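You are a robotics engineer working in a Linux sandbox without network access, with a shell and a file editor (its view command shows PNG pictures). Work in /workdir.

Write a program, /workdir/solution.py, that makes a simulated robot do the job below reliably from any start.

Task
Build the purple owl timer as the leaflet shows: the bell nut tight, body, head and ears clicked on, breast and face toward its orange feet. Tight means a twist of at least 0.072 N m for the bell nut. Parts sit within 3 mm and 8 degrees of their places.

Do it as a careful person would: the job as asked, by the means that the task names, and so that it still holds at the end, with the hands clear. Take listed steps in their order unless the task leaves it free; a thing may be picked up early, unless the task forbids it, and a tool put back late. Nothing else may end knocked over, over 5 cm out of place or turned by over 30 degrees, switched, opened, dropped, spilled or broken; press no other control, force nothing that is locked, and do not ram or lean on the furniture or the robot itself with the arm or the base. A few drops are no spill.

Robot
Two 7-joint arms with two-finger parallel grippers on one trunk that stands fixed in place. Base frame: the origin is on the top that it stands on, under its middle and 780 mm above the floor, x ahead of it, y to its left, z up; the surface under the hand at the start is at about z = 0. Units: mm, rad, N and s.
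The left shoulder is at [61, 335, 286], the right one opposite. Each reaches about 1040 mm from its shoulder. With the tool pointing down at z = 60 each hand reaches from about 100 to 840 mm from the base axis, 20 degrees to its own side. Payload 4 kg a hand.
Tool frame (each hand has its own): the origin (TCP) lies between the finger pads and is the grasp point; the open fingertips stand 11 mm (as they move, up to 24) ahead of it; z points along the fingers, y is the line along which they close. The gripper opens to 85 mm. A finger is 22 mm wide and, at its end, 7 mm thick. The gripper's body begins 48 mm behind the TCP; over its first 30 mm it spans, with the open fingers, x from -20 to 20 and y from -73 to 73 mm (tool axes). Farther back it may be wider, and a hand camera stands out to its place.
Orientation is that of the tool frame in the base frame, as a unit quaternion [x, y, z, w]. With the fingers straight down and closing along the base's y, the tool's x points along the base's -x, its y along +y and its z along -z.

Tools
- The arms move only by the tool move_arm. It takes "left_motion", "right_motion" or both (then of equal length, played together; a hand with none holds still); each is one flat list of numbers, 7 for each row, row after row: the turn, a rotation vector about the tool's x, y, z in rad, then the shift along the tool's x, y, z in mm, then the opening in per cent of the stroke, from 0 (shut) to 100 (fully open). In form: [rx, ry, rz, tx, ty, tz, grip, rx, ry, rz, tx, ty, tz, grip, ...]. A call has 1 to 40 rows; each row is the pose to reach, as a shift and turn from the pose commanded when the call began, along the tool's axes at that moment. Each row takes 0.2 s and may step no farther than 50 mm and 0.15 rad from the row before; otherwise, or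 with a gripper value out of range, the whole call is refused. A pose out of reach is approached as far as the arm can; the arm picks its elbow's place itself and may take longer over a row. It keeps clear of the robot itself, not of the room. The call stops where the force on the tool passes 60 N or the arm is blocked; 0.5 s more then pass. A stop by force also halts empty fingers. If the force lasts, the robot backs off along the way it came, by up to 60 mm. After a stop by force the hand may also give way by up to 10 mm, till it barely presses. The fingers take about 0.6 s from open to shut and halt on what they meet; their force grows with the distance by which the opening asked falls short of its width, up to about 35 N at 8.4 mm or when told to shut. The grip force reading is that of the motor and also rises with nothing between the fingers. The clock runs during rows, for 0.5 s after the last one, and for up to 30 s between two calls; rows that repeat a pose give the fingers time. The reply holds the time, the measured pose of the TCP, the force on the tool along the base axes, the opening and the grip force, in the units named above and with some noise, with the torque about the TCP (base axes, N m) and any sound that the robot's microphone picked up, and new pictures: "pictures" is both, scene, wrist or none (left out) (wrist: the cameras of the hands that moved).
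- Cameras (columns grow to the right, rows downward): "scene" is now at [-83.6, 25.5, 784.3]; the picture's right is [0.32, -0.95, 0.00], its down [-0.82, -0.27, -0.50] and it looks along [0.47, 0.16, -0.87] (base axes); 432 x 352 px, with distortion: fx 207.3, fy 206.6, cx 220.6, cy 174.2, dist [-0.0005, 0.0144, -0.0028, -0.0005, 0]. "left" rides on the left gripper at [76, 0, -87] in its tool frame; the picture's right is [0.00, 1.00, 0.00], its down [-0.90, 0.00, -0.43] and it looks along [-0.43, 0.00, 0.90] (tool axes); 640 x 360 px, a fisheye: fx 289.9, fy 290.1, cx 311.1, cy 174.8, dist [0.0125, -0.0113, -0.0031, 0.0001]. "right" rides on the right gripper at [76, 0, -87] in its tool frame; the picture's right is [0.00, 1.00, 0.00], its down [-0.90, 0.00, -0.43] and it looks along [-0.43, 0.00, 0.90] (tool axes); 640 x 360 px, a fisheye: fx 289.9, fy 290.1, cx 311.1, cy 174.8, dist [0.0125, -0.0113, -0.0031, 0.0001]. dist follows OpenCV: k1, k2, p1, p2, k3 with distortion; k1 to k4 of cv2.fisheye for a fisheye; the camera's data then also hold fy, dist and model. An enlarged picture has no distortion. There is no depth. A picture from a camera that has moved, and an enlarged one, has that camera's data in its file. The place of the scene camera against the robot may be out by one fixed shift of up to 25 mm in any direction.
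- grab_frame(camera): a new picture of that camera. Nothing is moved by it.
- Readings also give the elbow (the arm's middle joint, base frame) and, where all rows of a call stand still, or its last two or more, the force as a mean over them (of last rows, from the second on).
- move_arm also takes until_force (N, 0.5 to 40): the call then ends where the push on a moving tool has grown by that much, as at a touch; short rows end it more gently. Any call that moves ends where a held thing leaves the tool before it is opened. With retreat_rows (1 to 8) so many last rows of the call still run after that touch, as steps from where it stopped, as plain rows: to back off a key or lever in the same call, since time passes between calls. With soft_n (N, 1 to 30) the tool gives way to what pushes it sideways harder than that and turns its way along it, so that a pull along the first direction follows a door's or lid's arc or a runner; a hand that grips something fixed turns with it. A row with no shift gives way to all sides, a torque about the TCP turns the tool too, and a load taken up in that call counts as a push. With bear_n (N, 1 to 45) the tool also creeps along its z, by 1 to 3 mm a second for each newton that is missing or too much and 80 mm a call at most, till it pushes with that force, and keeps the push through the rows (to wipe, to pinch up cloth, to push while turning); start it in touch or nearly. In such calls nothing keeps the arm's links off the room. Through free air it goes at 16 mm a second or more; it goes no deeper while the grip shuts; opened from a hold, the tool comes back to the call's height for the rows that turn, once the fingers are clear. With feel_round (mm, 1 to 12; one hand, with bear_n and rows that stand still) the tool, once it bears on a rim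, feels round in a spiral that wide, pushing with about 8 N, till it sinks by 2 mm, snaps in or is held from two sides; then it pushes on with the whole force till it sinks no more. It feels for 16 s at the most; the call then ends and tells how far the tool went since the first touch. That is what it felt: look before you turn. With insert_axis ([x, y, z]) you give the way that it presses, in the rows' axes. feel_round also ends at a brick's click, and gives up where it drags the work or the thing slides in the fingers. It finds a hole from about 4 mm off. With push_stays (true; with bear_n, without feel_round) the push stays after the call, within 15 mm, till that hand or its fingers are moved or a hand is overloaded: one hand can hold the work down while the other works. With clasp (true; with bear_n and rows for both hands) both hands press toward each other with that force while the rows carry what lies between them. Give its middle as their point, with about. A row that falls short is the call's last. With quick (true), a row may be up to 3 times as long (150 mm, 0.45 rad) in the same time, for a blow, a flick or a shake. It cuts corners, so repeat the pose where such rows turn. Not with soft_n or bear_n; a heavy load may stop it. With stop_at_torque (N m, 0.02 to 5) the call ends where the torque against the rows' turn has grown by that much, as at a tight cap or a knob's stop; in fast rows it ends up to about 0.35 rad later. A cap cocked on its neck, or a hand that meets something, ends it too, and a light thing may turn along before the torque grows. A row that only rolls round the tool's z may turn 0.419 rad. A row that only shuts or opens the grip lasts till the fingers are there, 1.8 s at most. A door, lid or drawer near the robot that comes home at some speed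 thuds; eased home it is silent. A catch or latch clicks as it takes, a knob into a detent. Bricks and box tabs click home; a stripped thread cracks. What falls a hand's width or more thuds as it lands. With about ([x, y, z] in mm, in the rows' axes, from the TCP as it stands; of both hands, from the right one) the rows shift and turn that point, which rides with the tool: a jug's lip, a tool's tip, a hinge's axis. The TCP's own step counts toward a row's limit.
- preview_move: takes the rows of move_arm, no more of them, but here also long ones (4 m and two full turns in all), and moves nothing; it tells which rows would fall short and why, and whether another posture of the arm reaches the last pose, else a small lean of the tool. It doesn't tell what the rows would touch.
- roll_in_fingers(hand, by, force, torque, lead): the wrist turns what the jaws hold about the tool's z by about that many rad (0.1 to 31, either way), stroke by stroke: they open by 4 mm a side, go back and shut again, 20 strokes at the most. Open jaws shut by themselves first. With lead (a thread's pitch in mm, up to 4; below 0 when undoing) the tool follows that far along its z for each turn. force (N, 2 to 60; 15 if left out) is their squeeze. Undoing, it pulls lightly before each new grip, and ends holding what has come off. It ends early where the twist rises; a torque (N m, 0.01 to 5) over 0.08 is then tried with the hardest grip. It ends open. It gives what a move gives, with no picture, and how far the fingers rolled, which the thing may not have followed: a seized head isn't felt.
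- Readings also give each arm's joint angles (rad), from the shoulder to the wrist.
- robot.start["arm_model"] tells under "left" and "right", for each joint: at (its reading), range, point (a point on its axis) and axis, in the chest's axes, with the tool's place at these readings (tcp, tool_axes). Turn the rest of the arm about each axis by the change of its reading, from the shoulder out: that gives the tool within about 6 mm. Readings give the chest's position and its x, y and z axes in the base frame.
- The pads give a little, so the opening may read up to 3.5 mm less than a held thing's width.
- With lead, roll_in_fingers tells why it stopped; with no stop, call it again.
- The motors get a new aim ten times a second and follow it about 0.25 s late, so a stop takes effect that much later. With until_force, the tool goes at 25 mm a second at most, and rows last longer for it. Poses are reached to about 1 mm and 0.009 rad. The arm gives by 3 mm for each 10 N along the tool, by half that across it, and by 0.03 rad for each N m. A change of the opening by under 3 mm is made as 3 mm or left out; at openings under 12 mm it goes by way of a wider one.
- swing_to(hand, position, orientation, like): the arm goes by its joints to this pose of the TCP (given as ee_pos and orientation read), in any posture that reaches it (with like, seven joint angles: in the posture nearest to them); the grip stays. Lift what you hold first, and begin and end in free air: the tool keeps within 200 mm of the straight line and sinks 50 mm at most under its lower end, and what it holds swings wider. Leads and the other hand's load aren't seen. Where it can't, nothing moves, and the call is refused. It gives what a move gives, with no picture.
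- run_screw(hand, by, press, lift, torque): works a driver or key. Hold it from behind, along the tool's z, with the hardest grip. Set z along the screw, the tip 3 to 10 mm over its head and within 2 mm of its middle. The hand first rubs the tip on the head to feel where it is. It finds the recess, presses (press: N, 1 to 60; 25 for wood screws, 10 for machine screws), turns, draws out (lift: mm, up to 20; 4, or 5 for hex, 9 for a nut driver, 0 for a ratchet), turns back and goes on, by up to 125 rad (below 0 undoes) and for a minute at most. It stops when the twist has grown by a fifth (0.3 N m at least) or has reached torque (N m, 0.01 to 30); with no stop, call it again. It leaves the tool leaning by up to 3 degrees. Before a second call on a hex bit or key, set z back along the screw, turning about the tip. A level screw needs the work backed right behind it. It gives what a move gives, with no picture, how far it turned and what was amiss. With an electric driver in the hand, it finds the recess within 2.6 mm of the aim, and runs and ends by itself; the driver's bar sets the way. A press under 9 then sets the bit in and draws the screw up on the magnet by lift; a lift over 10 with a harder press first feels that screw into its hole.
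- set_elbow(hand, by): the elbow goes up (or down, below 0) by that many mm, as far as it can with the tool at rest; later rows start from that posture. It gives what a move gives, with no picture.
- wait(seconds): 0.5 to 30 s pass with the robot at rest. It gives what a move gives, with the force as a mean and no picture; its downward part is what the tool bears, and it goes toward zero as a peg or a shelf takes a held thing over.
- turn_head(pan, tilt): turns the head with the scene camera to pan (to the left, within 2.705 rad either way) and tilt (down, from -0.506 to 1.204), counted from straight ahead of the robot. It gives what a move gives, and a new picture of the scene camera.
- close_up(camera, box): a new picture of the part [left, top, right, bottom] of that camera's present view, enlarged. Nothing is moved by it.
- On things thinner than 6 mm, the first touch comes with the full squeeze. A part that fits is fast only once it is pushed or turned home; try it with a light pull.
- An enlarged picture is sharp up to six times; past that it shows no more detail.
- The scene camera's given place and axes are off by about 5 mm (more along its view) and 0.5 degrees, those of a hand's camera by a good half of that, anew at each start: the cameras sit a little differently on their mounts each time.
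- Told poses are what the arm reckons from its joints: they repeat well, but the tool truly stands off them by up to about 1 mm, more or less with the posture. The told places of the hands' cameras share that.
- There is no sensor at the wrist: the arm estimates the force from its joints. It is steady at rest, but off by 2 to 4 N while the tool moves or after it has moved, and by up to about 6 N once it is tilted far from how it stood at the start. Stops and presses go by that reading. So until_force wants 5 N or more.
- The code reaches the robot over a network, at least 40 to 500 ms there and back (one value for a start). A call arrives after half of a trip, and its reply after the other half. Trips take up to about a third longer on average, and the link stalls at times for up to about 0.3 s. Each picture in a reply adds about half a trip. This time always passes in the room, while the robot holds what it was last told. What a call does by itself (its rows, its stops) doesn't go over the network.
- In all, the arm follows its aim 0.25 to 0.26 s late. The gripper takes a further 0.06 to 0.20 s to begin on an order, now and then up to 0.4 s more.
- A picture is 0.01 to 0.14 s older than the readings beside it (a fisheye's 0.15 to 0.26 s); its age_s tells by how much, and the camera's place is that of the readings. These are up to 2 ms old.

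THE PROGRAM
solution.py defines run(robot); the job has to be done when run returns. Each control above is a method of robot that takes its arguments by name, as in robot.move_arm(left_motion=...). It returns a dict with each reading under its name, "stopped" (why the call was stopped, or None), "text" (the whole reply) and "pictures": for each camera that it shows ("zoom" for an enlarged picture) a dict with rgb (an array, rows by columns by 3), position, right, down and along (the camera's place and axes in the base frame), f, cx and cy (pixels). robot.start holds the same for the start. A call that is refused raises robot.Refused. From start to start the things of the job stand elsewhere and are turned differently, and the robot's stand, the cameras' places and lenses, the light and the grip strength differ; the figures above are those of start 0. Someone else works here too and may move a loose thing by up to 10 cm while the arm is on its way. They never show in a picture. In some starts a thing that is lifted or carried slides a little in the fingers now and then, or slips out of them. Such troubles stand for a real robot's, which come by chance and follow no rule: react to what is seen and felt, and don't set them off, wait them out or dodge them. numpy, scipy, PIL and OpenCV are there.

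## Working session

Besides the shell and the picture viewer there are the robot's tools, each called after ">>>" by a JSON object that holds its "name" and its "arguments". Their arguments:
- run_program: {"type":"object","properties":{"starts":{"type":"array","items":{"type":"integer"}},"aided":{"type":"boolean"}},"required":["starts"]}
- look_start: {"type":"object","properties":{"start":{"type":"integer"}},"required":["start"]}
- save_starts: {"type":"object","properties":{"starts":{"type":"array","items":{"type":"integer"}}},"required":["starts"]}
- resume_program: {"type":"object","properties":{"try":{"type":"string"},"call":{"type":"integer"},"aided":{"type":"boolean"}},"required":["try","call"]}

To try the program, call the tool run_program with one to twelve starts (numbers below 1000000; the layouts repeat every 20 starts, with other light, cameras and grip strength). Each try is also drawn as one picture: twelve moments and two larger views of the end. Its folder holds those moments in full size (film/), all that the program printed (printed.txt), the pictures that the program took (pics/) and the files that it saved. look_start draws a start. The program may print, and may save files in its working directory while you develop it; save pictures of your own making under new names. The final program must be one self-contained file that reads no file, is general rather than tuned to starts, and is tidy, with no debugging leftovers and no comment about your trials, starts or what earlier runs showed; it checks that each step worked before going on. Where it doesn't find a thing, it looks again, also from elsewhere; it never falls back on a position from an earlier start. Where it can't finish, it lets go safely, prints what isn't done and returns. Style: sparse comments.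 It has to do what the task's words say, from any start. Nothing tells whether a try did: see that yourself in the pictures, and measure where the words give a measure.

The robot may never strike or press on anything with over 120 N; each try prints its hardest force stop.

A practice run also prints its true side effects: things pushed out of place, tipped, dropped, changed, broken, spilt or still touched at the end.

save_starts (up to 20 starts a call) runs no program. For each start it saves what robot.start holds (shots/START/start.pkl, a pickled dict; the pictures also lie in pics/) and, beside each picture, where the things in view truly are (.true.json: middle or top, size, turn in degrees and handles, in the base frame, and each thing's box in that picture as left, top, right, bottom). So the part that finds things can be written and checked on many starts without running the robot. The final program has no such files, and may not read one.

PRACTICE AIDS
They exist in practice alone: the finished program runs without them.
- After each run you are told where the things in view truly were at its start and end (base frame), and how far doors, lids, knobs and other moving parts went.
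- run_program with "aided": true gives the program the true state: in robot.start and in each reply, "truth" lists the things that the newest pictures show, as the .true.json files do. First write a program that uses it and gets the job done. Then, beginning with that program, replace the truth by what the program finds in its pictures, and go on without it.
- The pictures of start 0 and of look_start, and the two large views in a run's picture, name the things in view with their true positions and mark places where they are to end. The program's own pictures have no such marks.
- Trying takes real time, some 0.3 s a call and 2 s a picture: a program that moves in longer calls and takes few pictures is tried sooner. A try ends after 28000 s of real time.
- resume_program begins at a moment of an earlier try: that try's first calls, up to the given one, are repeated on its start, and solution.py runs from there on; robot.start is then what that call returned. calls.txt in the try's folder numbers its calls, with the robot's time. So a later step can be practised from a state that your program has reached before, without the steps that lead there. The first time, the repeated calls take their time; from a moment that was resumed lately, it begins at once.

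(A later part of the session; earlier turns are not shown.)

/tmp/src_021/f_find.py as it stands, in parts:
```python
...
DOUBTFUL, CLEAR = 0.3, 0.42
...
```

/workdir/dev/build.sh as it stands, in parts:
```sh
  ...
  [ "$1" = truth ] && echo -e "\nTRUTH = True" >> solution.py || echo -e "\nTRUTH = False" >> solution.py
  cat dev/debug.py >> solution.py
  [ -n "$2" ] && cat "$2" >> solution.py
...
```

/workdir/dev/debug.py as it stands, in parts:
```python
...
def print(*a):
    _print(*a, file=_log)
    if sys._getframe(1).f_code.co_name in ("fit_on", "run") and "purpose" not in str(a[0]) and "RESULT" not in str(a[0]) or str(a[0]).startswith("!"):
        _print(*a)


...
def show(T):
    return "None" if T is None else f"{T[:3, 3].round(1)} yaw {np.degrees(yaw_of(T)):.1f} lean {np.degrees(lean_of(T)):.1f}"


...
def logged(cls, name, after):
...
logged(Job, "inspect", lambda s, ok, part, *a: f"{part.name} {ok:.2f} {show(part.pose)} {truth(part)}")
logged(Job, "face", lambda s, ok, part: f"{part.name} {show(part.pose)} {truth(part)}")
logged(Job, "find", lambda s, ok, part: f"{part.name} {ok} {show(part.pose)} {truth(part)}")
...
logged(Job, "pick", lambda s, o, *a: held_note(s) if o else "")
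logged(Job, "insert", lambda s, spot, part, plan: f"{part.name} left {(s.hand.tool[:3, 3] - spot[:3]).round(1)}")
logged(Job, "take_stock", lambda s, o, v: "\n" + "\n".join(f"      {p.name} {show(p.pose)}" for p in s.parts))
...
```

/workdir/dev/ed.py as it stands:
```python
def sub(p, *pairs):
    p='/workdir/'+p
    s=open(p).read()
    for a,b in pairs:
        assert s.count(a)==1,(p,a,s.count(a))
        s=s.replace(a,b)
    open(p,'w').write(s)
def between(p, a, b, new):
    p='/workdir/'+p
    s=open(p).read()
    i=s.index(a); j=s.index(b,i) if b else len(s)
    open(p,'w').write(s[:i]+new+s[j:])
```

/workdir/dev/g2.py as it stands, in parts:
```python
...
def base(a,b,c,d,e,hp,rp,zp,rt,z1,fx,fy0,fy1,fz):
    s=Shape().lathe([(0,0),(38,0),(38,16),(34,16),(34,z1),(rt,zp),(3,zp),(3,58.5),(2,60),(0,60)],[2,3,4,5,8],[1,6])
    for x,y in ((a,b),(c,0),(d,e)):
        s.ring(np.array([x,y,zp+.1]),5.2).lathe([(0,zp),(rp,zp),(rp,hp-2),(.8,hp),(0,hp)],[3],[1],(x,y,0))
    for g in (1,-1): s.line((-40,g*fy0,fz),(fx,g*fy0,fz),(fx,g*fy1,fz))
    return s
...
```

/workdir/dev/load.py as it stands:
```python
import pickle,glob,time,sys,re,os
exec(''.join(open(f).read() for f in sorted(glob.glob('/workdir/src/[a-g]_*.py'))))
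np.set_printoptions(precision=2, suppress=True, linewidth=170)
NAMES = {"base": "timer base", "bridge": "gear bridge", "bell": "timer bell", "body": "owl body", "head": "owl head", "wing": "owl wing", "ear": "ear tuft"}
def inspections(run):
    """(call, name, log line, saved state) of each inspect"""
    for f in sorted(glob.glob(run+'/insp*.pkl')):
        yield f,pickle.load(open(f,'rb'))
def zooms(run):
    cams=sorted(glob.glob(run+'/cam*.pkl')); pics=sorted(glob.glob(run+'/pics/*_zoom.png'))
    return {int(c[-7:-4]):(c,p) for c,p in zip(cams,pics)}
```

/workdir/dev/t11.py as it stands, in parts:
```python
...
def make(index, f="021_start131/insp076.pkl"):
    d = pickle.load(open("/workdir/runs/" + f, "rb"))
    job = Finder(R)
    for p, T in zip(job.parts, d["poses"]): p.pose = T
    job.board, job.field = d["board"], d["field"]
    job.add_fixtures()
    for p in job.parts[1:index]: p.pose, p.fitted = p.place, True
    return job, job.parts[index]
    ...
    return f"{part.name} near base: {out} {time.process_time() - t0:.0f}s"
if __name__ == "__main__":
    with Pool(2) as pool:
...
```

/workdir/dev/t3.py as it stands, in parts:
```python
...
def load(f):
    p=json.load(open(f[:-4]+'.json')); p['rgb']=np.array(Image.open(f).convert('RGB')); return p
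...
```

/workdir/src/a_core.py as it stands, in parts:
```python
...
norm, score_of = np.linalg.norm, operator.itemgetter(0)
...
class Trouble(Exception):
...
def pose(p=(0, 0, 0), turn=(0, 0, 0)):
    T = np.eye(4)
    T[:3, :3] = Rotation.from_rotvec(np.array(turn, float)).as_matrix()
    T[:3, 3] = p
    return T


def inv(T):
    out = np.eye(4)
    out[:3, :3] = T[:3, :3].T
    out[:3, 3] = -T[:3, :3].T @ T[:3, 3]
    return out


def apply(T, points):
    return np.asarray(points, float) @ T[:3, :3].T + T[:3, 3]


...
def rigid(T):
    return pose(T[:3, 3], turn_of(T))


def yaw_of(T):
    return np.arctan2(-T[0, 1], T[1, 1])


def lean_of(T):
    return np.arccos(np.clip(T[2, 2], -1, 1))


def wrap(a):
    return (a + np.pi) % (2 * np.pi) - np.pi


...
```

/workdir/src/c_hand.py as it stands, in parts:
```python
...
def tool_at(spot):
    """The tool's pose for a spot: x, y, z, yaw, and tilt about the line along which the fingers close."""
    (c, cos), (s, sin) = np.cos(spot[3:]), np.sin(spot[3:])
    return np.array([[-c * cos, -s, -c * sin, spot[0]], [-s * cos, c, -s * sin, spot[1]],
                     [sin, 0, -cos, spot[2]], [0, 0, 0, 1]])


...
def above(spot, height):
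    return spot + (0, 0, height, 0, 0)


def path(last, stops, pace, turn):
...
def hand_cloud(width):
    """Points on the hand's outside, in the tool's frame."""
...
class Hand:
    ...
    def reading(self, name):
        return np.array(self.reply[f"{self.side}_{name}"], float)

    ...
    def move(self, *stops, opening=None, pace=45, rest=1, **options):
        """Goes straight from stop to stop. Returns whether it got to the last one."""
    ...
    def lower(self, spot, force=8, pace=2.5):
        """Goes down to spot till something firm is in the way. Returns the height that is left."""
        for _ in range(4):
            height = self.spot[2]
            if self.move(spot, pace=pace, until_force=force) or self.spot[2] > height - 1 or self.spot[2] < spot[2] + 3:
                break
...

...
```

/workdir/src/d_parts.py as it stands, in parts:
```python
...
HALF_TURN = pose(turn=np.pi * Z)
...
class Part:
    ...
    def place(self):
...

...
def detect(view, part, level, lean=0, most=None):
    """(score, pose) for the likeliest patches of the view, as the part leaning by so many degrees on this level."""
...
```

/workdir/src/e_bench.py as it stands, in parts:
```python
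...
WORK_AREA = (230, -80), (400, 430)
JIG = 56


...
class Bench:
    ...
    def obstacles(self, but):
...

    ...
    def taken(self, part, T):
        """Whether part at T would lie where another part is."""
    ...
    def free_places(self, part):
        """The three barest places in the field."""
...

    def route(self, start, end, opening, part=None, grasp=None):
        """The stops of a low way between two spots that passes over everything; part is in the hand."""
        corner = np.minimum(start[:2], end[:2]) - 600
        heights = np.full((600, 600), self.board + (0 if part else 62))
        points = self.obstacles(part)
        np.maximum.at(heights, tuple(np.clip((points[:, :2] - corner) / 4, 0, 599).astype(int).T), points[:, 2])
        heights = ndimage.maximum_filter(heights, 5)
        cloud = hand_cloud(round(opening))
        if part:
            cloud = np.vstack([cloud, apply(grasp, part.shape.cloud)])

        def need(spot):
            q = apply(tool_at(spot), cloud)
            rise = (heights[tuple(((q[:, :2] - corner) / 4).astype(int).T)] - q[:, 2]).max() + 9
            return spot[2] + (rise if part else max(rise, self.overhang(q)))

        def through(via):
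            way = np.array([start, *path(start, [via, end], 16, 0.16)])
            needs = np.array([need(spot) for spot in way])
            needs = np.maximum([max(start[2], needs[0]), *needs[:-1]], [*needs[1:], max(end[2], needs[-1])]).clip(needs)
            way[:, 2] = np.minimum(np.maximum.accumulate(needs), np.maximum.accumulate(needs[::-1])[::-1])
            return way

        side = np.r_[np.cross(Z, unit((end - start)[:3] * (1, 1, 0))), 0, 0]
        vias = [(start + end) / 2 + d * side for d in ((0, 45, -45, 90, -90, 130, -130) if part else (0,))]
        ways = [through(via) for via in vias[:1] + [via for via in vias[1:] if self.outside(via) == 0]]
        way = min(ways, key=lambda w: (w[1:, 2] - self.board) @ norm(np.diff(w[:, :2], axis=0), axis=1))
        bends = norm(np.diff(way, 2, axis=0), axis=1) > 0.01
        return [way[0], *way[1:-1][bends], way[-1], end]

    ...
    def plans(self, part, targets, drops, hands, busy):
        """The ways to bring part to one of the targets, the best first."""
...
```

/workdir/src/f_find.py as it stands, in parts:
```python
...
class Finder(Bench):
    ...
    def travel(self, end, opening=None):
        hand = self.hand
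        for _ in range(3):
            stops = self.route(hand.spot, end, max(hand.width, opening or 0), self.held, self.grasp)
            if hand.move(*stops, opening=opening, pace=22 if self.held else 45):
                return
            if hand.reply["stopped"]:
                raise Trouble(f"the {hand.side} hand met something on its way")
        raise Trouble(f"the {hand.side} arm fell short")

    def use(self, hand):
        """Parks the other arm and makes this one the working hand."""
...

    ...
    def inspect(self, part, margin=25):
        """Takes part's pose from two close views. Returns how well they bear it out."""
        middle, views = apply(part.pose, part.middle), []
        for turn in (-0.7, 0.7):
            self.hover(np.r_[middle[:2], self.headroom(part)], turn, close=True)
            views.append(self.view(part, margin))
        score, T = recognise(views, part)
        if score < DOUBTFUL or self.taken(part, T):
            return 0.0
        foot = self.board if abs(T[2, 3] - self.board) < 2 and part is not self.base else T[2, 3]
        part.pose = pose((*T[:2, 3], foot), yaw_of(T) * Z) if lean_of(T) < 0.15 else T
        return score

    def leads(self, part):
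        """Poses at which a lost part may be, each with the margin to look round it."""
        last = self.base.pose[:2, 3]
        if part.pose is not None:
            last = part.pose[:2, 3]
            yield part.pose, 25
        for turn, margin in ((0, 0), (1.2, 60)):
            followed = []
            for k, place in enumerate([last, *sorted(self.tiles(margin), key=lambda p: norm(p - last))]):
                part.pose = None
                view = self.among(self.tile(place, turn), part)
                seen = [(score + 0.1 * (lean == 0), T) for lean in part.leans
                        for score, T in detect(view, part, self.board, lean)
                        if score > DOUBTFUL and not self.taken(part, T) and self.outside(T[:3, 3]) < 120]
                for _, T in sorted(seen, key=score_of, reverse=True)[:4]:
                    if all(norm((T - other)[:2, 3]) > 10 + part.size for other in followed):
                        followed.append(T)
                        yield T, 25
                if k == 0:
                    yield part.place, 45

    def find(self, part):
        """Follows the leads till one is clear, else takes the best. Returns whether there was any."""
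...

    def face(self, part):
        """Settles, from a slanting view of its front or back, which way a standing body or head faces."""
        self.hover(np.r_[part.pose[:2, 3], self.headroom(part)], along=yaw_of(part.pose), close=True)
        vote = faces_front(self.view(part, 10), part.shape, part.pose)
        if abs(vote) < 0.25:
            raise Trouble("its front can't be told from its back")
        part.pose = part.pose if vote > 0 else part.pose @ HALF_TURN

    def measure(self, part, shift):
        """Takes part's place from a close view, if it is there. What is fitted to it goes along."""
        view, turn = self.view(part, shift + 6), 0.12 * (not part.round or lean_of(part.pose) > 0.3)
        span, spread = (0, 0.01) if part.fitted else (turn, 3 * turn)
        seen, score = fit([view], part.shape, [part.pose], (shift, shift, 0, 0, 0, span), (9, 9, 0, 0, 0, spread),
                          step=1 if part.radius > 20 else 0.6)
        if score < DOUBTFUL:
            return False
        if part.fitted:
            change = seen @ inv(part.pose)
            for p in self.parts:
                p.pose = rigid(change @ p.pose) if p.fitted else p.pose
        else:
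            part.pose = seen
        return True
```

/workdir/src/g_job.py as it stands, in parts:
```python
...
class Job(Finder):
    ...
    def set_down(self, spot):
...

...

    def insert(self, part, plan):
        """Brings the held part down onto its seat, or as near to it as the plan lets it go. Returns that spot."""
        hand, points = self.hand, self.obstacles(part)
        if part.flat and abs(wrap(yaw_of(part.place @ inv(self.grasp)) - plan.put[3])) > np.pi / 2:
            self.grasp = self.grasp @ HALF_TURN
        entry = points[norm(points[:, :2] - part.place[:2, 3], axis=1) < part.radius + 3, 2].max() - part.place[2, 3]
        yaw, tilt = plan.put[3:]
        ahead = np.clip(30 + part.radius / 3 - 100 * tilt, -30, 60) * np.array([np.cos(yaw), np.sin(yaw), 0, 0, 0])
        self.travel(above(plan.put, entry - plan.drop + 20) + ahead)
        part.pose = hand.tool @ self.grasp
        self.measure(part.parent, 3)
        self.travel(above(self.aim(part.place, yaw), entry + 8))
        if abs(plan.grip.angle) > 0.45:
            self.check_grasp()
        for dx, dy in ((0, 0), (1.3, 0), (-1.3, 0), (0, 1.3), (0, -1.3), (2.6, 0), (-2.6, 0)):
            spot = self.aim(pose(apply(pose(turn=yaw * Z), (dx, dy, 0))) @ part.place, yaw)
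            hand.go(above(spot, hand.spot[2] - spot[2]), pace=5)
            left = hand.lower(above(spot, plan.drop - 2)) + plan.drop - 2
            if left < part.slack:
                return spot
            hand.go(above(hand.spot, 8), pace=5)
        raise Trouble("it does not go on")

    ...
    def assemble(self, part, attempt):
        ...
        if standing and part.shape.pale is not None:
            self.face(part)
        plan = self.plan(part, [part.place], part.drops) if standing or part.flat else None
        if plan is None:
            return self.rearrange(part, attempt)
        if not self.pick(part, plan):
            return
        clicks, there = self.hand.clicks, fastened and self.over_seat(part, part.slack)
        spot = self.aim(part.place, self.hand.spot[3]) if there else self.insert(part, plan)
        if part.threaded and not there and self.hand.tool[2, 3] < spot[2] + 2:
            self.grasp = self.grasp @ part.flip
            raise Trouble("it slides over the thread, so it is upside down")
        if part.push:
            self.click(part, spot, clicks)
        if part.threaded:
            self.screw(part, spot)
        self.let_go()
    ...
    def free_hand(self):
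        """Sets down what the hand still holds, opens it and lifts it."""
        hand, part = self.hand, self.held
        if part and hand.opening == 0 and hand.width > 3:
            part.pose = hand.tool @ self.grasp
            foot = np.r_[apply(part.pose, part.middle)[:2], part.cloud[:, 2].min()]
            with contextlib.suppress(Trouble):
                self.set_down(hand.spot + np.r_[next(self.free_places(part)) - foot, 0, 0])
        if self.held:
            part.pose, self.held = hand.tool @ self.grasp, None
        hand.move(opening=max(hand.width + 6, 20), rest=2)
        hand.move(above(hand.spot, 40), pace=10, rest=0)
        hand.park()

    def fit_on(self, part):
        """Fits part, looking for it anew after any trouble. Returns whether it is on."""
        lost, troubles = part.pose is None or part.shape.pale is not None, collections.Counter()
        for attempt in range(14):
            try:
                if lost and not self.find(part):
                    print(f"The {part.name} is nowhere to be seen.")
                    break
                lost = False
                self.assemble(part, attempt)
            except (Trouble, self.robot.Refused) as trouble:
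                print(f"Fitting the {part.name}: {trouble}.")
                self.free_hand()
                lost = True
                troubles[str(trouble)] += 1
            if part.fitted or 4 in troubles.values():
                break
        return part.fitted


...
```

View /workdir/runs/022_start219/film.png

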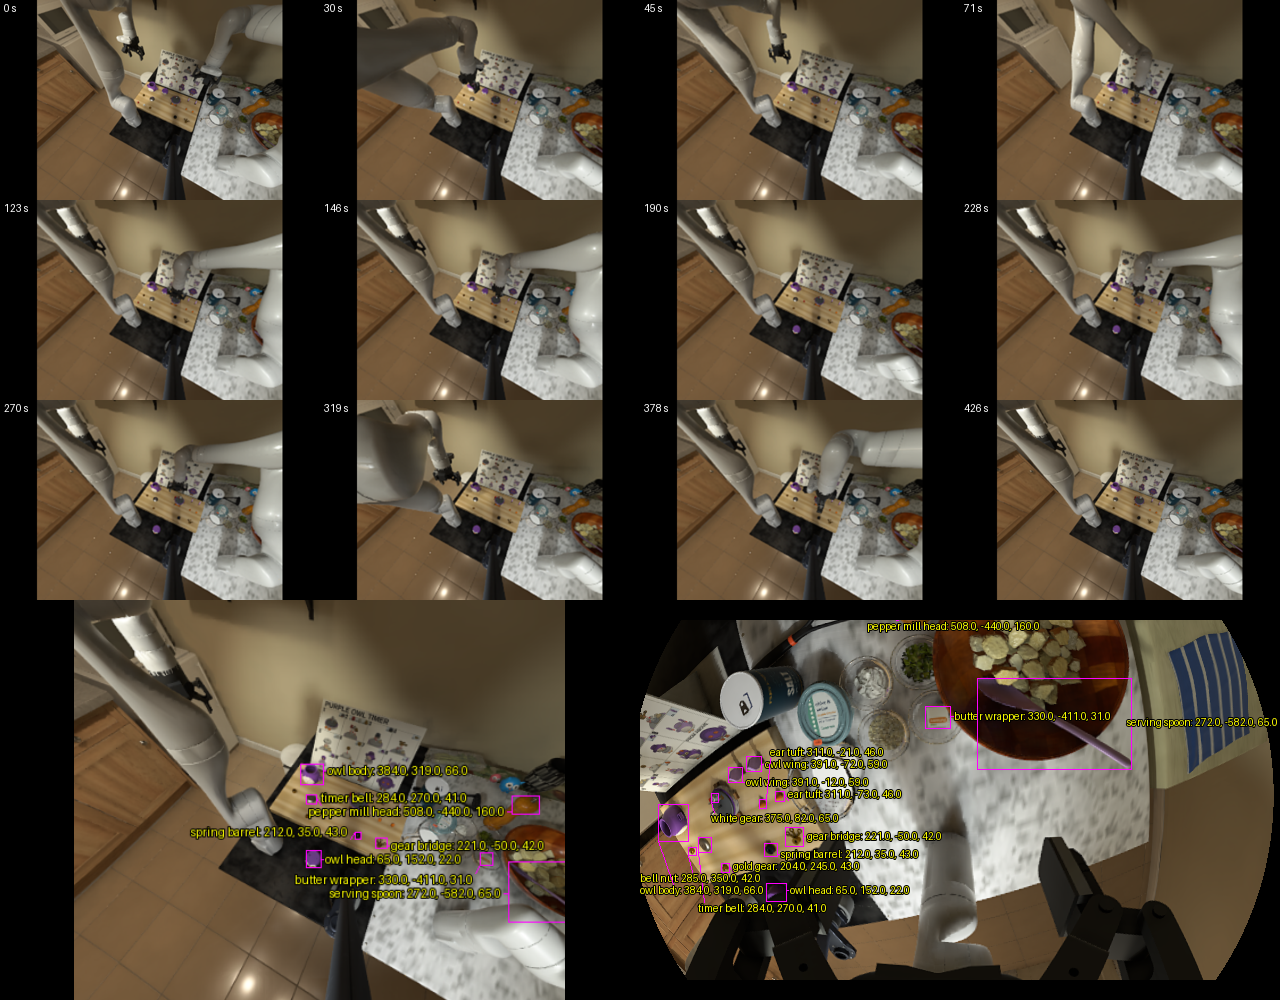

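```bash
cd /workdir && sed -n 1,75p runs/022_start217/log.txt | cut -c1-150; ls runs/022_start217/film runs/022_start217/pics | head -60
```

```text
    1 move_arm t=0.9 l [427.2, 336.9, 317.5] F [0.0, 0.1, 0.0] w 85.3  
    2 move_arm t=4.3 l [262.0, 665.8, 329.1] F [-0.1, 0.6, -0.7] w 85.3  far as the arm can: row 9 (row 9: joint 6, 7 at its end (1 is at the shoulder
    3 swing_to t=14.8 l [259.8, 669.3, 329.8] F [0.3, -0.4, 0.2] w 85.3  
    4 move_arm t=15.7 r [374.2, -37.5, 342.9] F [0.2, 0.1, -0.1] w 85.3  
    5 move_arm t=19.1 r [329.8, -430.9, 400.1] F [-0.3, 1.5, 0.4] w 85.3  
    6 swing_to t=28.8 r [329.7, -429.9, 400.1] F [-0.3, -0.4, -0.1] w 85.3  
    8 move_arm t=32.3 l [230.1, 430.6, 274.8] F [0.9, 0.8, -1.1] w 85.3  
    11 move_arm t=36.0 l [229.4, 260.5, 274.8] F [-1.1, 0.7, -0.9] w 85.3  
    14 move_arm t=39.1 l [229.5, 90.4, 274.9] F [-0.1, 0.1, -0.2] w 85.3  
    17 move_arm t=42.1 l [229.1, -79.6, 274.2] F [0.2, 0.6, 0.4] w 85.3  
    20 move_arm t=45.0 l [399.6, -79.2, 274.3] F [-1.7, 1.0, -0.4] w 85.3  
    23 move_arm t=47.9 l [399.3, 90.6, 273.9] F [-0.8, -1.9, -1.0] w 85.3  
    26 move_arm t=50.8 l [399.6, 260.6, 274.3] F [1.5, -0.3, -0.8] w 85.3  
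    29 move_arm t=53.7 l [399.7, 430.5, 274.5] F [-0.6, -1.1, -0.2] w 85.3  
    32 move_arm t=73.1 l [306.5, 61.9, 134.3] F [-1.0, 1.3, -0.2] w 60.3  
    33 move_arm t=74.7 l [306.6, 62.2, 134.3] F [-1.1, 1.3, -0.3] w 60.3  
      fit001 calibrate 0.80 [307.8  64.  129.7] yaw -179.6 lean 179.7 moved [ 0.5  1.7 -4.2]
[34] calibrate left True [ 1.96  2.45 -3.58] [ 0.08 -0.11  0.  ] (0.8s)
    36 move_arm t=80.4 l [346.7, 62.6, 129.5] F [-2.1, -1.6, 0.1] w 85.3  
    39 move_arm t=84.7 l [346.7, 62.7, 130.2] F [0.0, -0.9, -0.3] w 85.3  
      fit002 inspect 0.67 [345.3  61.6  35.2] yaw 0.4 lean 0.0
[40] inspect base 0.67 [345.3  61.6  35.2] yaw 0.4 lean 0.0  (3.9s)
[40] take_stock 
      base [345.3  61.6  35.2] yaw 0.4 lean 0.0
      white gear [195.5 276.6  35.2] yaw -0.0 lean 0.0
      red gear [196.  331.8  35.2] yaw -0.0 lean 0.0
      gold gear [195.5 221.5  35.2] yaw -0.0 lean 0.0
      spring barrel [205.7  11.1  35.2] yaw -0.0 lean 0.0
      bridge [205.6 -73.8  35.2] yaw 0.4 lean 0.0
      bell [276.1 246.6  35.2] yaw -0.0 lean 0.0
      bell nut [275.8 326.9  35.2] yaw -0.0 lean 0.0
      body [376.1 296.5  35.2] yaw 0.1 lean 0.0
      wing [386.1 -94.3  35.2] yaw 178.7 lean 0.0
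      wing [386.  -34.7  35.2] yaw 179.0 lean 0.0
      head [381.1 175.   35.2] yaw -0.4 lean 0.0
      ear [305.7 -95.7  35.2] yaw -0.0 lean 0.0
      ear [305.7 -43.7  35.2] yaw -0.0 lean 0.0 (69.6s)
    41 move_arm t=116.6 l [346.5, 62.4, 279.7] F [-1.2, -0.6, -0.3] w 85.3  
    42 move_arm t=120.4 l [259.9, 671.3, 330.0] F [0.2, -1.4, -0.2] w 85.3  
    43 swing_to t=124.5 l [259.9, 669.5, 330.1] F [0.1, -0.5, -0.2] w 85.3  
    45 move_arm t=130.6 r [305.6, 62.5, 142.7] F [0.7, -1.4, -1.2] w 60.1  
    46 move_arm t=132.2 r [305.7, 62.3, 142.8] F [0.7, -1.4, -1.3] w 60.1  
      fit004 calibrate 0.82 [307.2  62.2 149.7] yaw -179.9 lean 179.7 moved [1.3 1.  7.4]
[47] calibrate right True [ 0.51 -1.65  7.12] [ 0.2   0.24 -0.1 ] (0.8s)
[48] plan white gear 9.9 right [195.51 276.58  64.02  -3.46   0.  ] [368.78  61.81  91.02  -3.87   0.  ] 5 (12, np.float64(8.5), np.float64(0.0), 0, 4
    49 move_arm t=136.8 r [195.6, 277.1, 95.3] F [-1.1, 0.0, 0.0] w 26.0  
      fit005 measure 0.65 [194.7 276.2  35.2] yaw -0.0 lean 0.0 moved [-0.9 -0.4  0. ]
[50] measure white gear True [194.7 276.2  35.2] yaw -0.0 lean 0.0  (0.2s)
    51 move_arm t=138.4 r [194.3, 276.5, 81.4] F [0.0, -0.2, 1.9] w 26.5  
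    52 move_arm t=140.2 r [194.5, 276.4, 64.5] F [-0.3, 0.4, 0.8] w 26.0  
    53 move_arm t=141.8 r [194.5, 276.5, 64.7] F [-0.4, 0.4, 0.9] w 11.2  
[53] pick 
[53] in_hand white gear gain 0 off [] thinks [194.7 276.5  35.2] yaw -0.0 lean 0.0  (0.2s)
    54 move_arm t=146.2 r [344.7, 83.5, 126.7] F [0.6, 0.0, 0.5] w 11.2  
      fit006 measure 0.70 [344.9  60.9  35.2] yaw 0.4 lean 0.0 moved [-0.4 -0.7  0. ]
[55] measure base True [344.9  60.9  35.2] yaw 0.4 lean 0.0 
[55] in_hand white gear gain 0 off [] thinks [344.9  83.4  97.2] yaw -23.9 lean 0.1  (0.2s)
    56 move_arm t=148.5 r [368.8, 61.5, 114.7] F [-0.4, 1.0, 1.0] w 11.2  
    57 move_arm t=149.7 r [368.7, 61.6, 114.9] F [-0.4, 0.9, 1.1] w 11.2  
    58 move_arm t=152.6 r [368.7, 62.5, 92.8] F [-0.8, 0.7, 6.1] w 11.2  
[58] insert white gear left [0.5 1.2 6.1] (0.2s)
    59 move_arm t=154.4 r [370.2, 63.6, 92.8] F [1.6, 2.8, 5.0] w 17.2  
    60 move_arm t=155.6 r [368.7, 61.9, 101.6] F [0.5, 0.6, -0.6] w 17.7  
    61 move_arm t=157.4 r [368.6, 62.2, 123.7] F [-0.1, 0.1, -0.2] w 69.9  
      fit007 measure 0.71 [344.7  60.4  35.2] yaw -0.8 lean 0.0 moved [-0.2 -0.6  0. ]
[62] measure base True [344.7  60.4  35.2] yaw -0.8 lean 0.0  (0.2s)
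      fit008 sits 0.60 [368.1  59.7  57.7] yaw -0.8 lean 0.3 moved [-0.1 -0.3  0.5]
[63] sits white gear True  (0.3s)
[64] plan red gear 7.3 right [195.96 331.75  64.02  -1.68   0.  ] [363.63  75.89  99.02  -1.69   0.  ] 13 (12, np.float64(8.5), np.float64(0.0), 0, 4)
    65 move_arm t=167.1 r [196.1, 332.2, 95.1] F [-0.9, 1.3, -0.3] w 25.5  
      fit009 measure 0.72 [195.9 331.1  35.2] yaw -0.0 lean 0.0 moved [-0.1 -0.7  0. ]
[66] measure red gear True [195.9 331.1  35.2] yaw -0.0 lean 0.0  (0.2s)
    67 move_arm t=168.6 r [196.1, 331.3, 81.1] F [0.7, 0.2, 0.1] w 25.5  
    68 move_arm t=170.4 r [195.7, 330.9, 64.9] F [1.8, 0.0, 1.2] w 25.5  
    69 move_arm t=172.1 r [195.7, 331.0, 65.4] F [1.6, -0.2, 1.4] w 11.7  
runs/022_start217/film:
00_0s.png
01_36s.png
02_54s.png
03_80s.png
04_132s.png
05_157s.png
06_203s.png
07_243s.png
08_288s.png
09_348s.png
10_415s.png
11_466s.png

runs/022_start217/pics:
000_left.json
000_left.png
000_right.json
000_right.png
000_scene.json
000_scene.png
011_zoom.json
011_zoom.png
015_zoom.json
015_zoom.png
018_zoom.json
018_zoom.png
022_zoom.json
022_zoom.png
025_zoom.json
025_zoom.png
029_zoom.json
029_zoom.png
032_zoom.json
032_zoom.png
036_zoom.json
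036_zoom.png
042_zoom.json
042_zoom.png
046_zoom.json
046_zoom.png
049_zoom.json
049_zoom.png
059_zoom.json
059_zoom.png
062_zoom.json
062_zoom.png
068_zoom.json
068_zoom.png
077_zoom.json
077_zoom.png
078_zoom.json
078_zoom.png
082_zoom.json
082_zoom.png
101_zoom.json
101_zoom.png
105_zoom.json
105_zoom.png
108_zoom.json
```

```bash
cd /workdir && python - <<'EOF'
import cv2, numpy as np, glob
rows = []
for r in ("217", "219"):
    fs = sorted(glob.glob(f"runs/022_start{r}/film/*.png"))[2:7]
    ims = [cv2.imread(f) for f in fs]
    print(fs, ims[0].shape)
    h, w = ims[0].shape[:2]
    rows.append(np.hstack([cv2.resize(i[int(.3*h):int(.72*h), int(.33*w):int(.75*w)], (380, 310), interpolation=cv2.INTER_CUBIC) for i in ims]))
cv2.imwrite("/tmp/m.png", np.vstack(rows))
EOF
```

```text
['runs/022_start217/film/02_54s.png', 'runs/022_start217/film/03_80s.png', 'runs/022_start217/film/04_132s.png', 'runs/022_start217/film/05_157s.png', 'runs/022_start217/film/06_203s.png'] (400, 640, 3)
['runs/022_start219/film/02_45s.png', 'runs/022_start219/film/03_71s.png', 'runs/022_start219/film/04_123s.png', 'runs/022_start219/film/05_146s.png', 'runs/022_start219/film/06_190s.png'] (400, 640, 3)
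```

View /tmp/m.png

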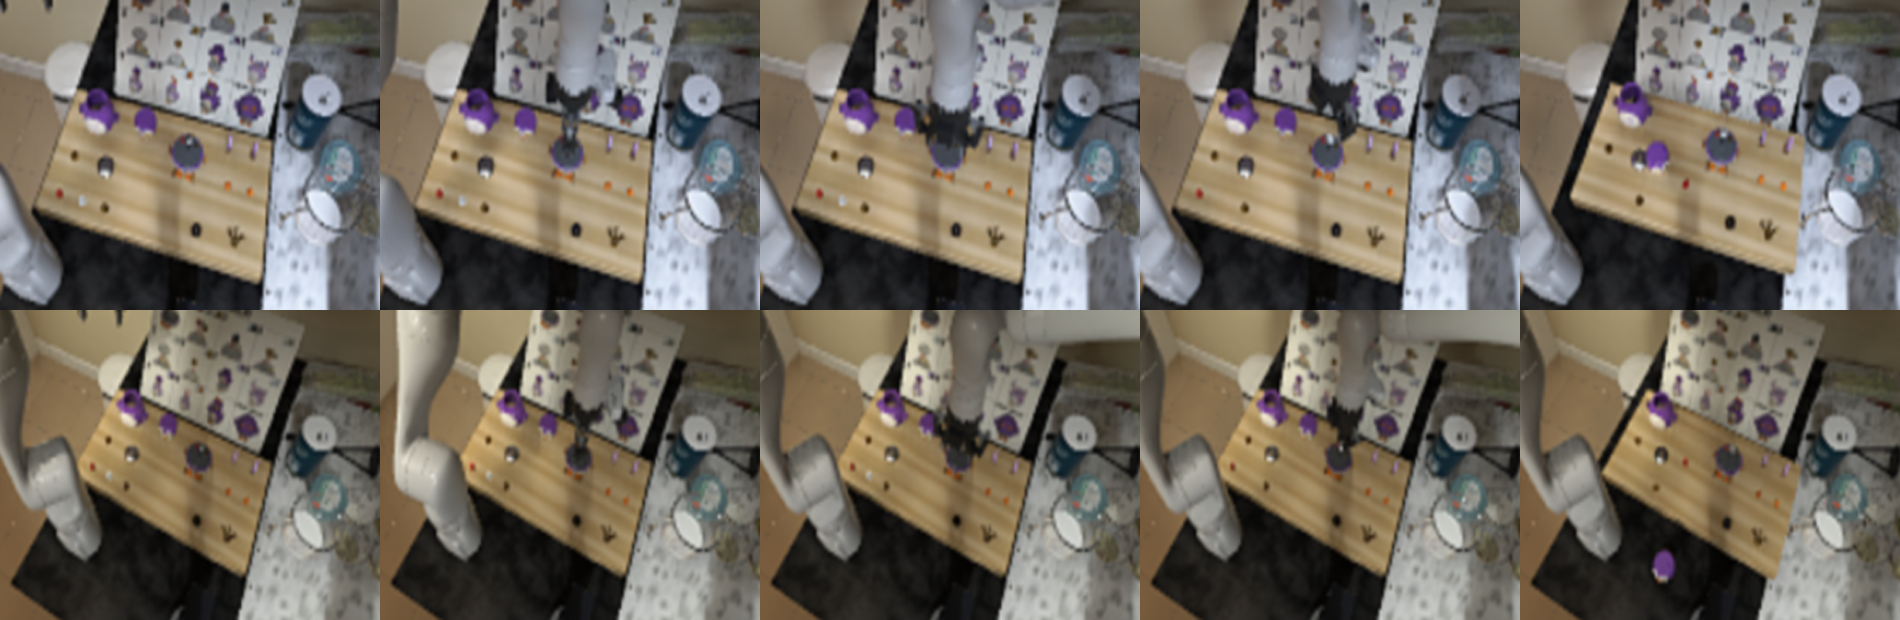

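```bash
cd /workdir && ls runs | tr '\n' ' '; cat > dev/moved.py <<'EOF'
import glob, pickle, re, numpy as np, sys
for run in sorted(glob.glob("/workdir/runs/0*")):
    cams = sorted(glob.glob(run + "/cam*.pkl"), key=lambda f: int(re.findall(r"(\d+)\.pkl", f)[0]))
    if not cams: continue
    log = open(run + "/log.txt").read()
    picks = [(int(n), name) for n, name in re.findall(r"\[(\d+)\] in_hand ([a-z ]+?) gain", log)]
    NAMES = {"gear bridge": "bridge", "timer bell": "bell", "owl body": "body", "owl head": "head", "owl wing": "wing", "ear tuft": "ear"}
    first, last, out = {}, {}, []
    for f in cams[:400]:
        n = int(re.findall(r"(\d+)\.pkl", f)[0])
        for t in pickle.load(open(f, "rb"))[1] or []:
            name = NAMES.get(t["name"], t["name"])
            if name not in ("white gear", "red gear", "gold gear", "spring barrel", "bridge", "bell", "bell nut", "body", "head", "wing", "ear"): continue
            if any(k <= n and p == name for k, p in picks): continue
            c = np.array(t["centre"])
            known = first.setdefault(name, [])
            near = [i for i, k in enumerate(known) if np.linalg.norm(k - c) < 8]
            if near: last[name, near[0]] = n
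            else:
                if len(known) >= (2 if name in ("wing", "ear") else 1):
                    out.append(f"{name} {known[0][:2]} -> {c} seen@{last[name, 0]}..{n} picks so far {[p for k, p in picks if k <= n][-1:]}")
                known.append(c); last[name, len(known) - 1] = n
    if first: print(run[14:], out[:3])
EOF
python dev/moved.py; grep -n -B14 -A3 "missed it" runs/022_start200/log.txt | cut -c1-170
```

```text
002_start1 003_start0 004_start0 005_start0 006_start0 007_start0 008_start0 008_start2 009_start0 010_start0 010_start1 010_start2 010_start3 011_start3 012_start3 013_start1 013_start10 013_start11 013_start14 013_start19 013_start2 013_start4 013_start5 013_start6 013_start7 013_start8 013_start9 014_start16 014_start7 015_start21 015_start29 015_start34 015_start36 015_start37 015_start38 016_start0 017_start1 017_start3 017_start4 017_start5 017_start6 017_start7 018_start41 018_start42 018_start48 018_start52 018_start54 018_start59 018_start63 018_start70 018_start77 018_start81 020_start120 020_start121 020_start123 020_start124 020_start125 020_start127 021_start128 021_start129 021_start130 021_start131 021_start132 021_start133 022_start200 022_start202 022_start204 022_start206 022_start208 022_start211 022_start213 022_start215 022_start217 022_start219 360-    271 move_arm t=690.7 l [344.6, 76.6, 169.9] F [1.2, 0.0, 1.8] w 19.9  
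361-    272 move_arm t=691.9 l [344.2, 76.3, 192.3] F [1.8, 0.1, -0.7] w 19.9  
362-    273 move_arm t=694.2 l [344.4, 76.3, 213.8] F [0.7, 1.2, -0.9] w 69.6  
363-      fit055 measure 0.62 [343.5  63.3 105.5] yaw -1.4 lean 0.0 moved [0.2 0.1 0. ]
364-[274] measure head True [343.5  63.3 105.5] yaw -1.4 lean 0.0  (0.2s)
365-      fit056 sits 0.65 [344.1  76.9 144.6] yaw -1.4 lean 0.1 moved [0.3 0.2 1. ]
366-[275] sits ear True  (0.3s)
367-[276] plan ear 6.1 left [306.72 -42.54  61.38  -3.98   0.  ] [343.18  49.76 169.38  -4.     0.  ] 0 (13.8, np.float64(5.5), np.float64(0.0), 0, 4) (4.2s)
368-    277 move_arm t=703.0 l [306.8, -42.9, 101.0] F [1.4, 0.7, 2.0] w 27.1  
369-      fit057 measure 0.60 [305.5 -42.2  35.5] yaw -0.0 lean 0.0 moved [-1.2  0.4  0. ]
370-[278] measure ear True [305.5 -42.2  35.5] yaw -0.0 lean 0.0  (0.1s)
371-    279 move_arm t=704.2 l [305.8, -42.0, 87.1] F [1.5, 0.8, 1.7] w 27.1  
372-    280 move_arm t=706.3 l [306.7, -43.0, 60.9] F [0.7, 1.2, 1.2] w 27.1  
373-    281 move_arm t=707.6 l [306.4, -43.0, 60.9] F [1.2, 1.1, 1.0] w 0.0  
374:Fitting the ear: the fingers missed it.
375-    282 move_arm t=709.3 l [306.3, -43.0, 60.9] F [1.3, 1.1, 0.9] w 19.9  
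376-    283 move_arm t=710.9 l [306.6, -43.1, 101.2] F [0.9, 0.9, -1.6] w 19.9  
377-    284 move_arm t=712.4 l [306.7, -42.6, 280.4] F [2.9, 0.6, -0.3] w 19.9  Traceback (most recent call last):
  File "/workdir/dev/moved.py", line 5, in <module>
    log = open(run + "/log.txt").read()
          ~~~~^^^^^^^^^^^^^^^^^^
FileNotFoundError: [Errno 2] No such file or directory: '/workdir/runs/009_start0/log.txt'
```

```bash
cd /workdir && sed -i 's|if not cams: continue|if not cams or not glob.glob(run + "/log.txt"): continue|' dev/moved.py && python dev/moved.py 2>&1 | cut -c1-330; grep -A22 "missed it" runs/022_start200/log.txt | grep -E "inspect|find" | cut -c1-150
```

```text
018_start41 []
018_start42 []
018_start48 []
018_start52 []
018_start54 []
018_start59 []
018_start63 []
018_start70 []
018_start77 []
018_start81 []
020_start120 []
020_start121 []
020_start123 []
020_start124 ["bell nut [325. 327.] -> [245. 339.  42.] seen@155..161 picks so far ['bell']"]
020_start125 ['body [425. 297.] -> [407. 273.  66.] seen@30..34 picks so far []']
020_start127 []
021_start128 []
021_start129 []
021_start130 []
021_start131 []
021_start132 []
021_start133 []
      fit058 inspect 0.01 [303.8 -45.7  45.9] yaw 0.0 lean 0.9
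[292] inspect ear 0.00 [305.5 -42.2  35.5] yaw -0.0 lean 0.0  (0.6s)
      fit060 inspect 0.56 [ 354.9 -102.8   34.5] yaw -0.0 lean 0.6
[301] inspect ear 0.56 [ 354.9 -102.8   35.5] yaw -0.0 lean 0.0  (0.8s)
[301] find ear True [ 354.9 -102.8   35.5] yaw -0.0 lean 0.0  (2.7s)
```

```bash
cd /workdir && grep -h -B1 -E "\] measure (base|body|head) " runs/020_*/log.txt runs/022_start20*/log.txt runs/022_start21[135]/log.txt | grep -v "^--" | paste - - | awk '{s=$3; for(i=1;i<=NF;i++) if($i=="measure" && i>3) n=$(i+1); print n, s}' | sort | awk '{a[$1]=a[$1]" "$2} END {for (k in a) print k, substr(a[k],1,150)}'; grep -h -E "\] sits" runs/020_*/log.txt runs/022_start20*/log.txt runs/022_start21[135]/log.txt | grep False; grep -h -A12 "slipped" runs/022_start20[46]/log.txt | grep -E "slipped|stopped|inspect [a-z]" | cut -c1-220;  grep -h -B1 "Fitting.*slipped" runs/022_start20[46]/log.txt | cut -c1-260
```

```text
base  0.47 0.53 0.54 0.55 0.55 0.57 0.57 0.57 0.58 0.58 0.61 0.64 0.64 0.65 0.65 0.65 0.65 0.66 0.66 0.66 0.66 0.66 0.66 0.66 0.66 0.66 0.66 0.66 0.66 0.66
body  0.50 0.53 0.54 0.57 0.57 0.57 0.57 0.58 0.59 0.59 0.59 0.60 0.61 0.61 0.61 0.62 0.62 0.62 0.62 0.63 0.63 0.63 0.63 0.63 0.64 0.64 0.64 0.65 0.66 0.66
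head  0.35 0.46 0.46 0.46 0.47 0.48 0.48 0.49 0.49 0.49 0.50 0.50 0.50 0.51 0.51 0.51 0.51 0.51 0.52 0.52 0.52 0.52 0.52 0.53 0.54 0.55 0.55 0.56 0.56 0.57
[335] sits ear False TRUE c [344.0, 49.0, 154.0] foot 144.0 yaw 1 tilt 0 (0.4s)
Fitting the bell: it slipped out of the fingers.
[145] inspect bell 0.00 [337.8 172.9  45.8] yaw -0.6 lean 0.2  (2.1s)
Fitting the white gear: it slipped out of the fingers.
[65] inspect white gear 0.00 [305.6 131.2  56.9] yaw -18.1 lean 0.2  (3.0s)
Fitting the white gear: it slipped out of the fingers.
[92] inspect white gear 0.00 [390.2  42.4  99.3] yaw -0.1 lean 0.0  (7.3s)
    134 move_arm t=305.0 r [338.1, 172.8, 70.3] F [2.4, 0.7, 0.8] w 0.0 {'stopped': 'stopped in row 5 (right hand): the held thing left the tool; the commanded pose is now the measured one'} 
Fitting the bell: it slipped out of the fingers.
--
    54 move_arm t=149.7 r [305.9, 130.9, 86.0] F [-0.3, 1.9, 0.0] w 0.0 {'stopped': 'stopped in row 12 (right hand): the held thing left the tool; the commanded pose is now the measured one'} 
Fitting the white gear: it slipped out of the fingers.
--
    81 move_arm t=206.1 r [390.3, 42.2, 127.8] F [-0.5, 0.2, 0.3] w 0.0 {'stopped': 'stopped in row 14 (right hand): the held thing left the tool; the commanded pose is now the measured one'} 
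Fitting the white gear: it slipped out of the fingers.
```

```bash
cd /workdir && python - <<'EOF'
import sys; sys.path.insert(0, "dev")
from ed import *
sub("src/e_bench.py",
('''        corner = np.minimum(start[:2], end[:2]) - 600
        heights = np.full((600, 600), self.board + (0 if part else 62))
        points = self.obstacles(part)
        np.maximum.at(heights, tuple(np.clip((points[:, :2] - corner) / 4, 0, 599).astype(int).T), points[:, 2])
        heights = ndimage.maximum_filter(heights, 5)
        cloud = hand_cloud(round(opening))
''', '''        corner = np.minimum(start[:2], end[:2]) - 600
        heights, cloud = self.heights(corner, part), hand_cloud(round(opening))
'''),
('''    def route(self''', '''    def heights(self, corner, held):
        """A map, in cells of 4 mm, of the heights to stay over. Someone may move a loose part at any time."""
        heights, points = np.full((600, 600), self.board + (0 if held else 62)), self.obstacles(held)
        np.maximum.at(heights, tuple(np.clip((points[:, :2] - corner) / 4, 0, 599).astype(int).T), points[:, 2])
        heights, (x, y) = ndimage.maximum_filter(heights, 5), np.ogrid[:600, :600]
        for part in self.parts:
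            if part is not held and not part.fitted:
                a, b = (x, y) if part.pose is None else (part.pose[:2, 3] - corner) / 4
                within = (x - a) ** 2 + (y - b) ** 2 < ((STRAY + part.radius) / 4) ** 2
                heights = np.maximum(heights, within * (self.board + part.height - 5))
        return heights

    def route(self'''),
("JIG = 56\n", "JIG, STRAY = 56, 100\n"))
sub("src/f_find.py",
('''            if hand.move(*stops, opening=opening, pace=22 if self.held else 45):
                return
            if hand.reply["stopped"]:
                raise Trouble(f"the {hand.side} hand met something on its way")
''', '''            feel = stops[-2][2] > end[2] + 15
            arrived = hand.move(*stops[:len(stops) - feel], opening=opening, pace=22 if self.held else 45)
            if arrived and (not feel or hand.lower(end, 9, 5) < 3):
                return
            if arrived or hand.reply["stopped"] or norm(hand.reading("ft_force")) > 9:
                hand.move(above(hand.spot, 30), pace=15)
                raise Trouble(f"the {hand.side} hand met something on its way")
'''),
('''        last = self.base.pose[:2, 3]
        if part.pose is not None:
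            last = part.pose[:2, 3]
            yield part.pose, 25
''', '''        last, level = self.base.pose[:2, 3], part.pose[2, 3] if part.fitted else self.board
        if part.pose is not None:
            last = part.pose[:2, 3]
            yield part.pose, 25
'''),
("detect(view, part, self.board, lean)", "detect(view, part, level, lean)"),
("                if k == 0:\n", "                if k == 0 and not part.fitted:\n"),
('''    def face(self, part):''', '''    def find_owl(self):
        """Looks whether what is built so far has been shifted."""
        built = {part: part.pose for part in self.parts if part.fitted}
        anchor = [part for part in built if part.radius > 27][-1]
        for part in built:
            part.pose = part.pose if part is anchor else None
        try:
            seen = anchor.pose if self.find(anchor) else None
        finally:
            for part, T in built.items():
                part.pose = T
        if seen is not None and lean_of(seen) < 0.1 and norm((seen - anchor.pose)[:2, 3]) > 2:
            turn = wrap(2 * (yaw_of(seen) - yaw_of(anchor.pose))) / 2
            self.shift(pose((*seen[:2, 3], anchor.pose[2, 3]), (yaw_of(anchor.pose) + turn) * Z) @ inv(anchor.pose))

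    def shift(self, change):
        self.fixtures = apply(change, self.fixtures)
        for part in self.parts:
            if part.fitted:
                part.pose = rigid(change @ part.pose)

    def face(self, part):'''),
('''            change = seen @ inv(part.pose)
            for p in self.parts:
                p.pose = rigid(change @ p.pose) if p.fitted else p.pose
''', '''            self.shift(seen @ inv(part.pose))
'''))
EOF
grep -n "self.base.pose" src/*.py
```

```text
src/e_bench.py:48:        self.fixtures = np.concatenate([apply(self.base.pose, jig.cloud),
src/f_find.py:35:            spot = self.hand.eased(np.r_[apply(self.base.pose, (*offset, 105)), yaw_of(self.base.pose) + np.pi, 0])
src/f_find.py:95:        wood = min(views, key=lambda view: norm(view.point - self.base.pose[:3, 3])).ground(self.base.pose, JIG + 12)
src/f_find.py:100:                    if score > DOUBTFUL and norm((T - self.base.pose)[:2, 3]) > JIG
src/f_find.py:125:        last, level = self.base.pose[:2, 3], part.pose[2, 3] if part.fitted else self.board
src/g_job.py:69:        yield [pose(turn=yaw_of(self.base.pose) * Z)], (0,)
```

```bash
cd /workdir && python - <<'EOF'
import sys; sys.path.insert(0, "dev")
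from ed import *
sub("src/f_find.py",
("last, level = self.base.pose[:2, 3], part.pose[2, 3] if part.fitted else self.board", "last = self.base.pose[:2, 3]"),
("detect(view, part, level, lean)", "detect(view, part, self.board, lean)"),
("if k == 0 and not part.fitted:", "if k == 0:"),
("if score < DOUBTFUL or self.taken(part, T):", "if score < DOUBTFUL or not part.fitted and self.taken(part, T):"))
between("src/f_find.py", "    def find_owl(", "    def shift(", '''    def find_owl(self):
        """Looks whether what is built so far has been shifted."""
        anchor = [part for part in self.parts if part.fitted and part.radius > 27][-1]
        before = anchor.pose
        score, seen, anchor.pose = self.inspect(anchor, 60), anchor.pose, before
        if score > CLEAR and lean_of(seen) < 0.1 and norm((seen - before)[:2, 3]) > 2:
            yaw = yaw_of(before) + wrap(2 * (yaw_of(seen) - yaw_of(before))) / 2
            self.shift(pose((*seen[:2, 3], before[2, 3]), yaw * Z) @ inv(before))

''')
sub("src/g_job.py",
("def insert(self, part, plan):", "def insert(self, part, plan, attempt):"),
("self.insert(part, plan)", "self.insert(part, plan, attempt)"),
("        self.measure(part.parent, 3)\n        self.travel(above(self.aim", '''        if not self.measure(part.parent, 3) and attempt < 2:
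            raise Trouble(f"the {part.parent.name} is not where it was")
        self.travel(above(self.aim'''),
('''        if part and hand.opening == 0 and hand.width > 3:
            part.pose = hand.tool @ self.grasp
            foot = np.r_[apply(part.pose, part.middle)[:2], part.cloud[:, 2].min()]
            with contextlib.suppress(Trouble):
                self.set_down(hand.spot + np.r_[next(self.free_places(part)) - foot, 0, 0])
''', '''        for place in self.free_places(part) if part else ():
            if self.held and hand.opening == 0 and hand.width > 3:
                part.pose = hand.tool @ self.grasp
                foot = np.r_[apply(part.pose, part.middle)[:2], part.cloud[:, 2].min()]
                with contextlib.suppress(Trouble):
                    self.set_down(hand.spot + np.r_[place - foot, 0, 0])
'''),
('''                if lost and not self.find(part):
''', '''                if lost and troubles:
                    self.find_owl()
                if lost and not self.find(part):
'''))
sub("dev/debug.py", ("lambda s, spot, part, plan:", "lambda s, spot, part, *a:"),
('logged(Job, "face"', 'logged(Job, "find_owl", lambda s, o: show(s.base.pose))\nlogged(Job, "face"'))
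EOF
cat > /tmp/t.py <<'EOF'
exec(open("/workdir/dev/t11.py").read().split("if __name__")[0])
import matplotlib; matplotlib.use("Agg")
import matplotlib.pyplot as plt
fig, ax = plt.subplots(1, 2, figsize=(16, 8))
for index in range(1, 14):
    job, part = make(index)
    job.parts[1].pose = job.parts[1].pose if index > 1 else pose((195.5, 276.6, job.board))
    if part.flat and part.pose[:3, 0] @ part.place[:3, 0] < 0: part.pose = part.pose @ HALF_TURN
    plan = job.plans(part, [part.place], part.drops, job.hands, job.hand)[0]
    grasp = inv(tool_at(plan.pick)) @ part.pose
    t0 = time.process_time()
    way = np.array([plan.pick, *job.route(plan.pick, above(plan.put, 30), plan.grip.width, part, grasp)])
    print(part.name, len(way), len(path(way[0], way[1:], 22, 0.13)), round(time.process_time() - t0, 2))
    ax[0].plot(-way[:, 1], way[:, 0], ".-", label=part.name)
    ax[1].plot(np.r_[0, np.cumsum(norm(np.diff(way[:, :2], axis=0), axis=1))], way[:, 2] - way[0, 2], ".-")
    if index == 1:
        o = job.obstacles(None); ax[0].plot(-o[:, 1], o[:, 0], "k,")
ax[0].legend(); ax[0].axis("equal"); plt.tight_layout(); plt.savefig("/tmp/m.png", dpi=80)
EOF
python /tmp/t.py
```

```text
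Traceback (most recent call last):
  File "/tmp/t.py", line 2, in <module>
    import matplotlib; matplotlib.use("Agg")
    ^^^^^^^^^^^^^^^^^
ModuleNotFoundError: No module named 'matplotlib'
```

```bash
cd /workdir && cat > dev/t12.py <<'EOF'
exec(open("/workdir/dev/t11.py").read().split("if __name__")[0])
img = np.full((700, 1500, 3), 255, np.uint8)
top = lambda p: np.c_[(420 - p[:, 1]) * 1.3, (520 - p[:, 0]) * 1.3].astype(np.int32)
for index in range(1, 14):
    job, part = make(index)
    job.parts[1].pose = job.parts[1].pose if index > 1 else pose((195.5, 276.6, job.board))
    if part.flat and part.pose[:3, 0] @ part.place[:3, 0] < 0: part.pose = part.pose @ HALF_TURN
    plan = job.plans(part, [part.place], part.drops, job.hands, job.hand)[0]
    grasp = inv(tool_at(plan.pick)) @ part.pose
    t0 = time.process_time()
    way = np.array([plan.pick, *job.route(plan.pick, above(plan.put, 30), plan.grip.width, part, grasp)])
    print(part.name, len(way), len(path(way[0], way[1:], 22, 0.13)), round(time.process_time() - t0, 2))
    c = cv2.applyColorMap(np.uint8([[index * 19]]), cv2.COLORMAP_JET)[0, 0].tolist()
    cv2.polylines(img, [top(way)], False, c, 2)
    side = np.c_[780 + 1.8 * np.r_[0, np.cumsum(norm(np.diff(way[:, :2], axis=0), axis=1))], 650 - 3 * (way[:, 2] - way[0, 2]) - index].astype(np.int32)
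    cv2.polylines(img, [side], False, c, 2); cv2.putText(img, part.name, (20, 480 + 15 * index), 0, 0.5, c)
    if index == 1:
        for u, v in top(job.obstacles(None)): img[v, u] = 0
cv2.imwrite("/tmp/m.png", img)
EOF
python dev/t12.py
```

```text
white gear 12 23 0.04
red gear 13 23 0.03
gold gear 14 18 0.02
spring barrel 9 14 0.02
bridge 8 17 0.02
bell 8 15 0.02
bell nut 8 18 0.02
body 9 18 0.02
wing 9 17 0.01
wing 8 9 0.01
head 8 13 0.02
ear 15 21 0.01
ear 14 16 0.01
```

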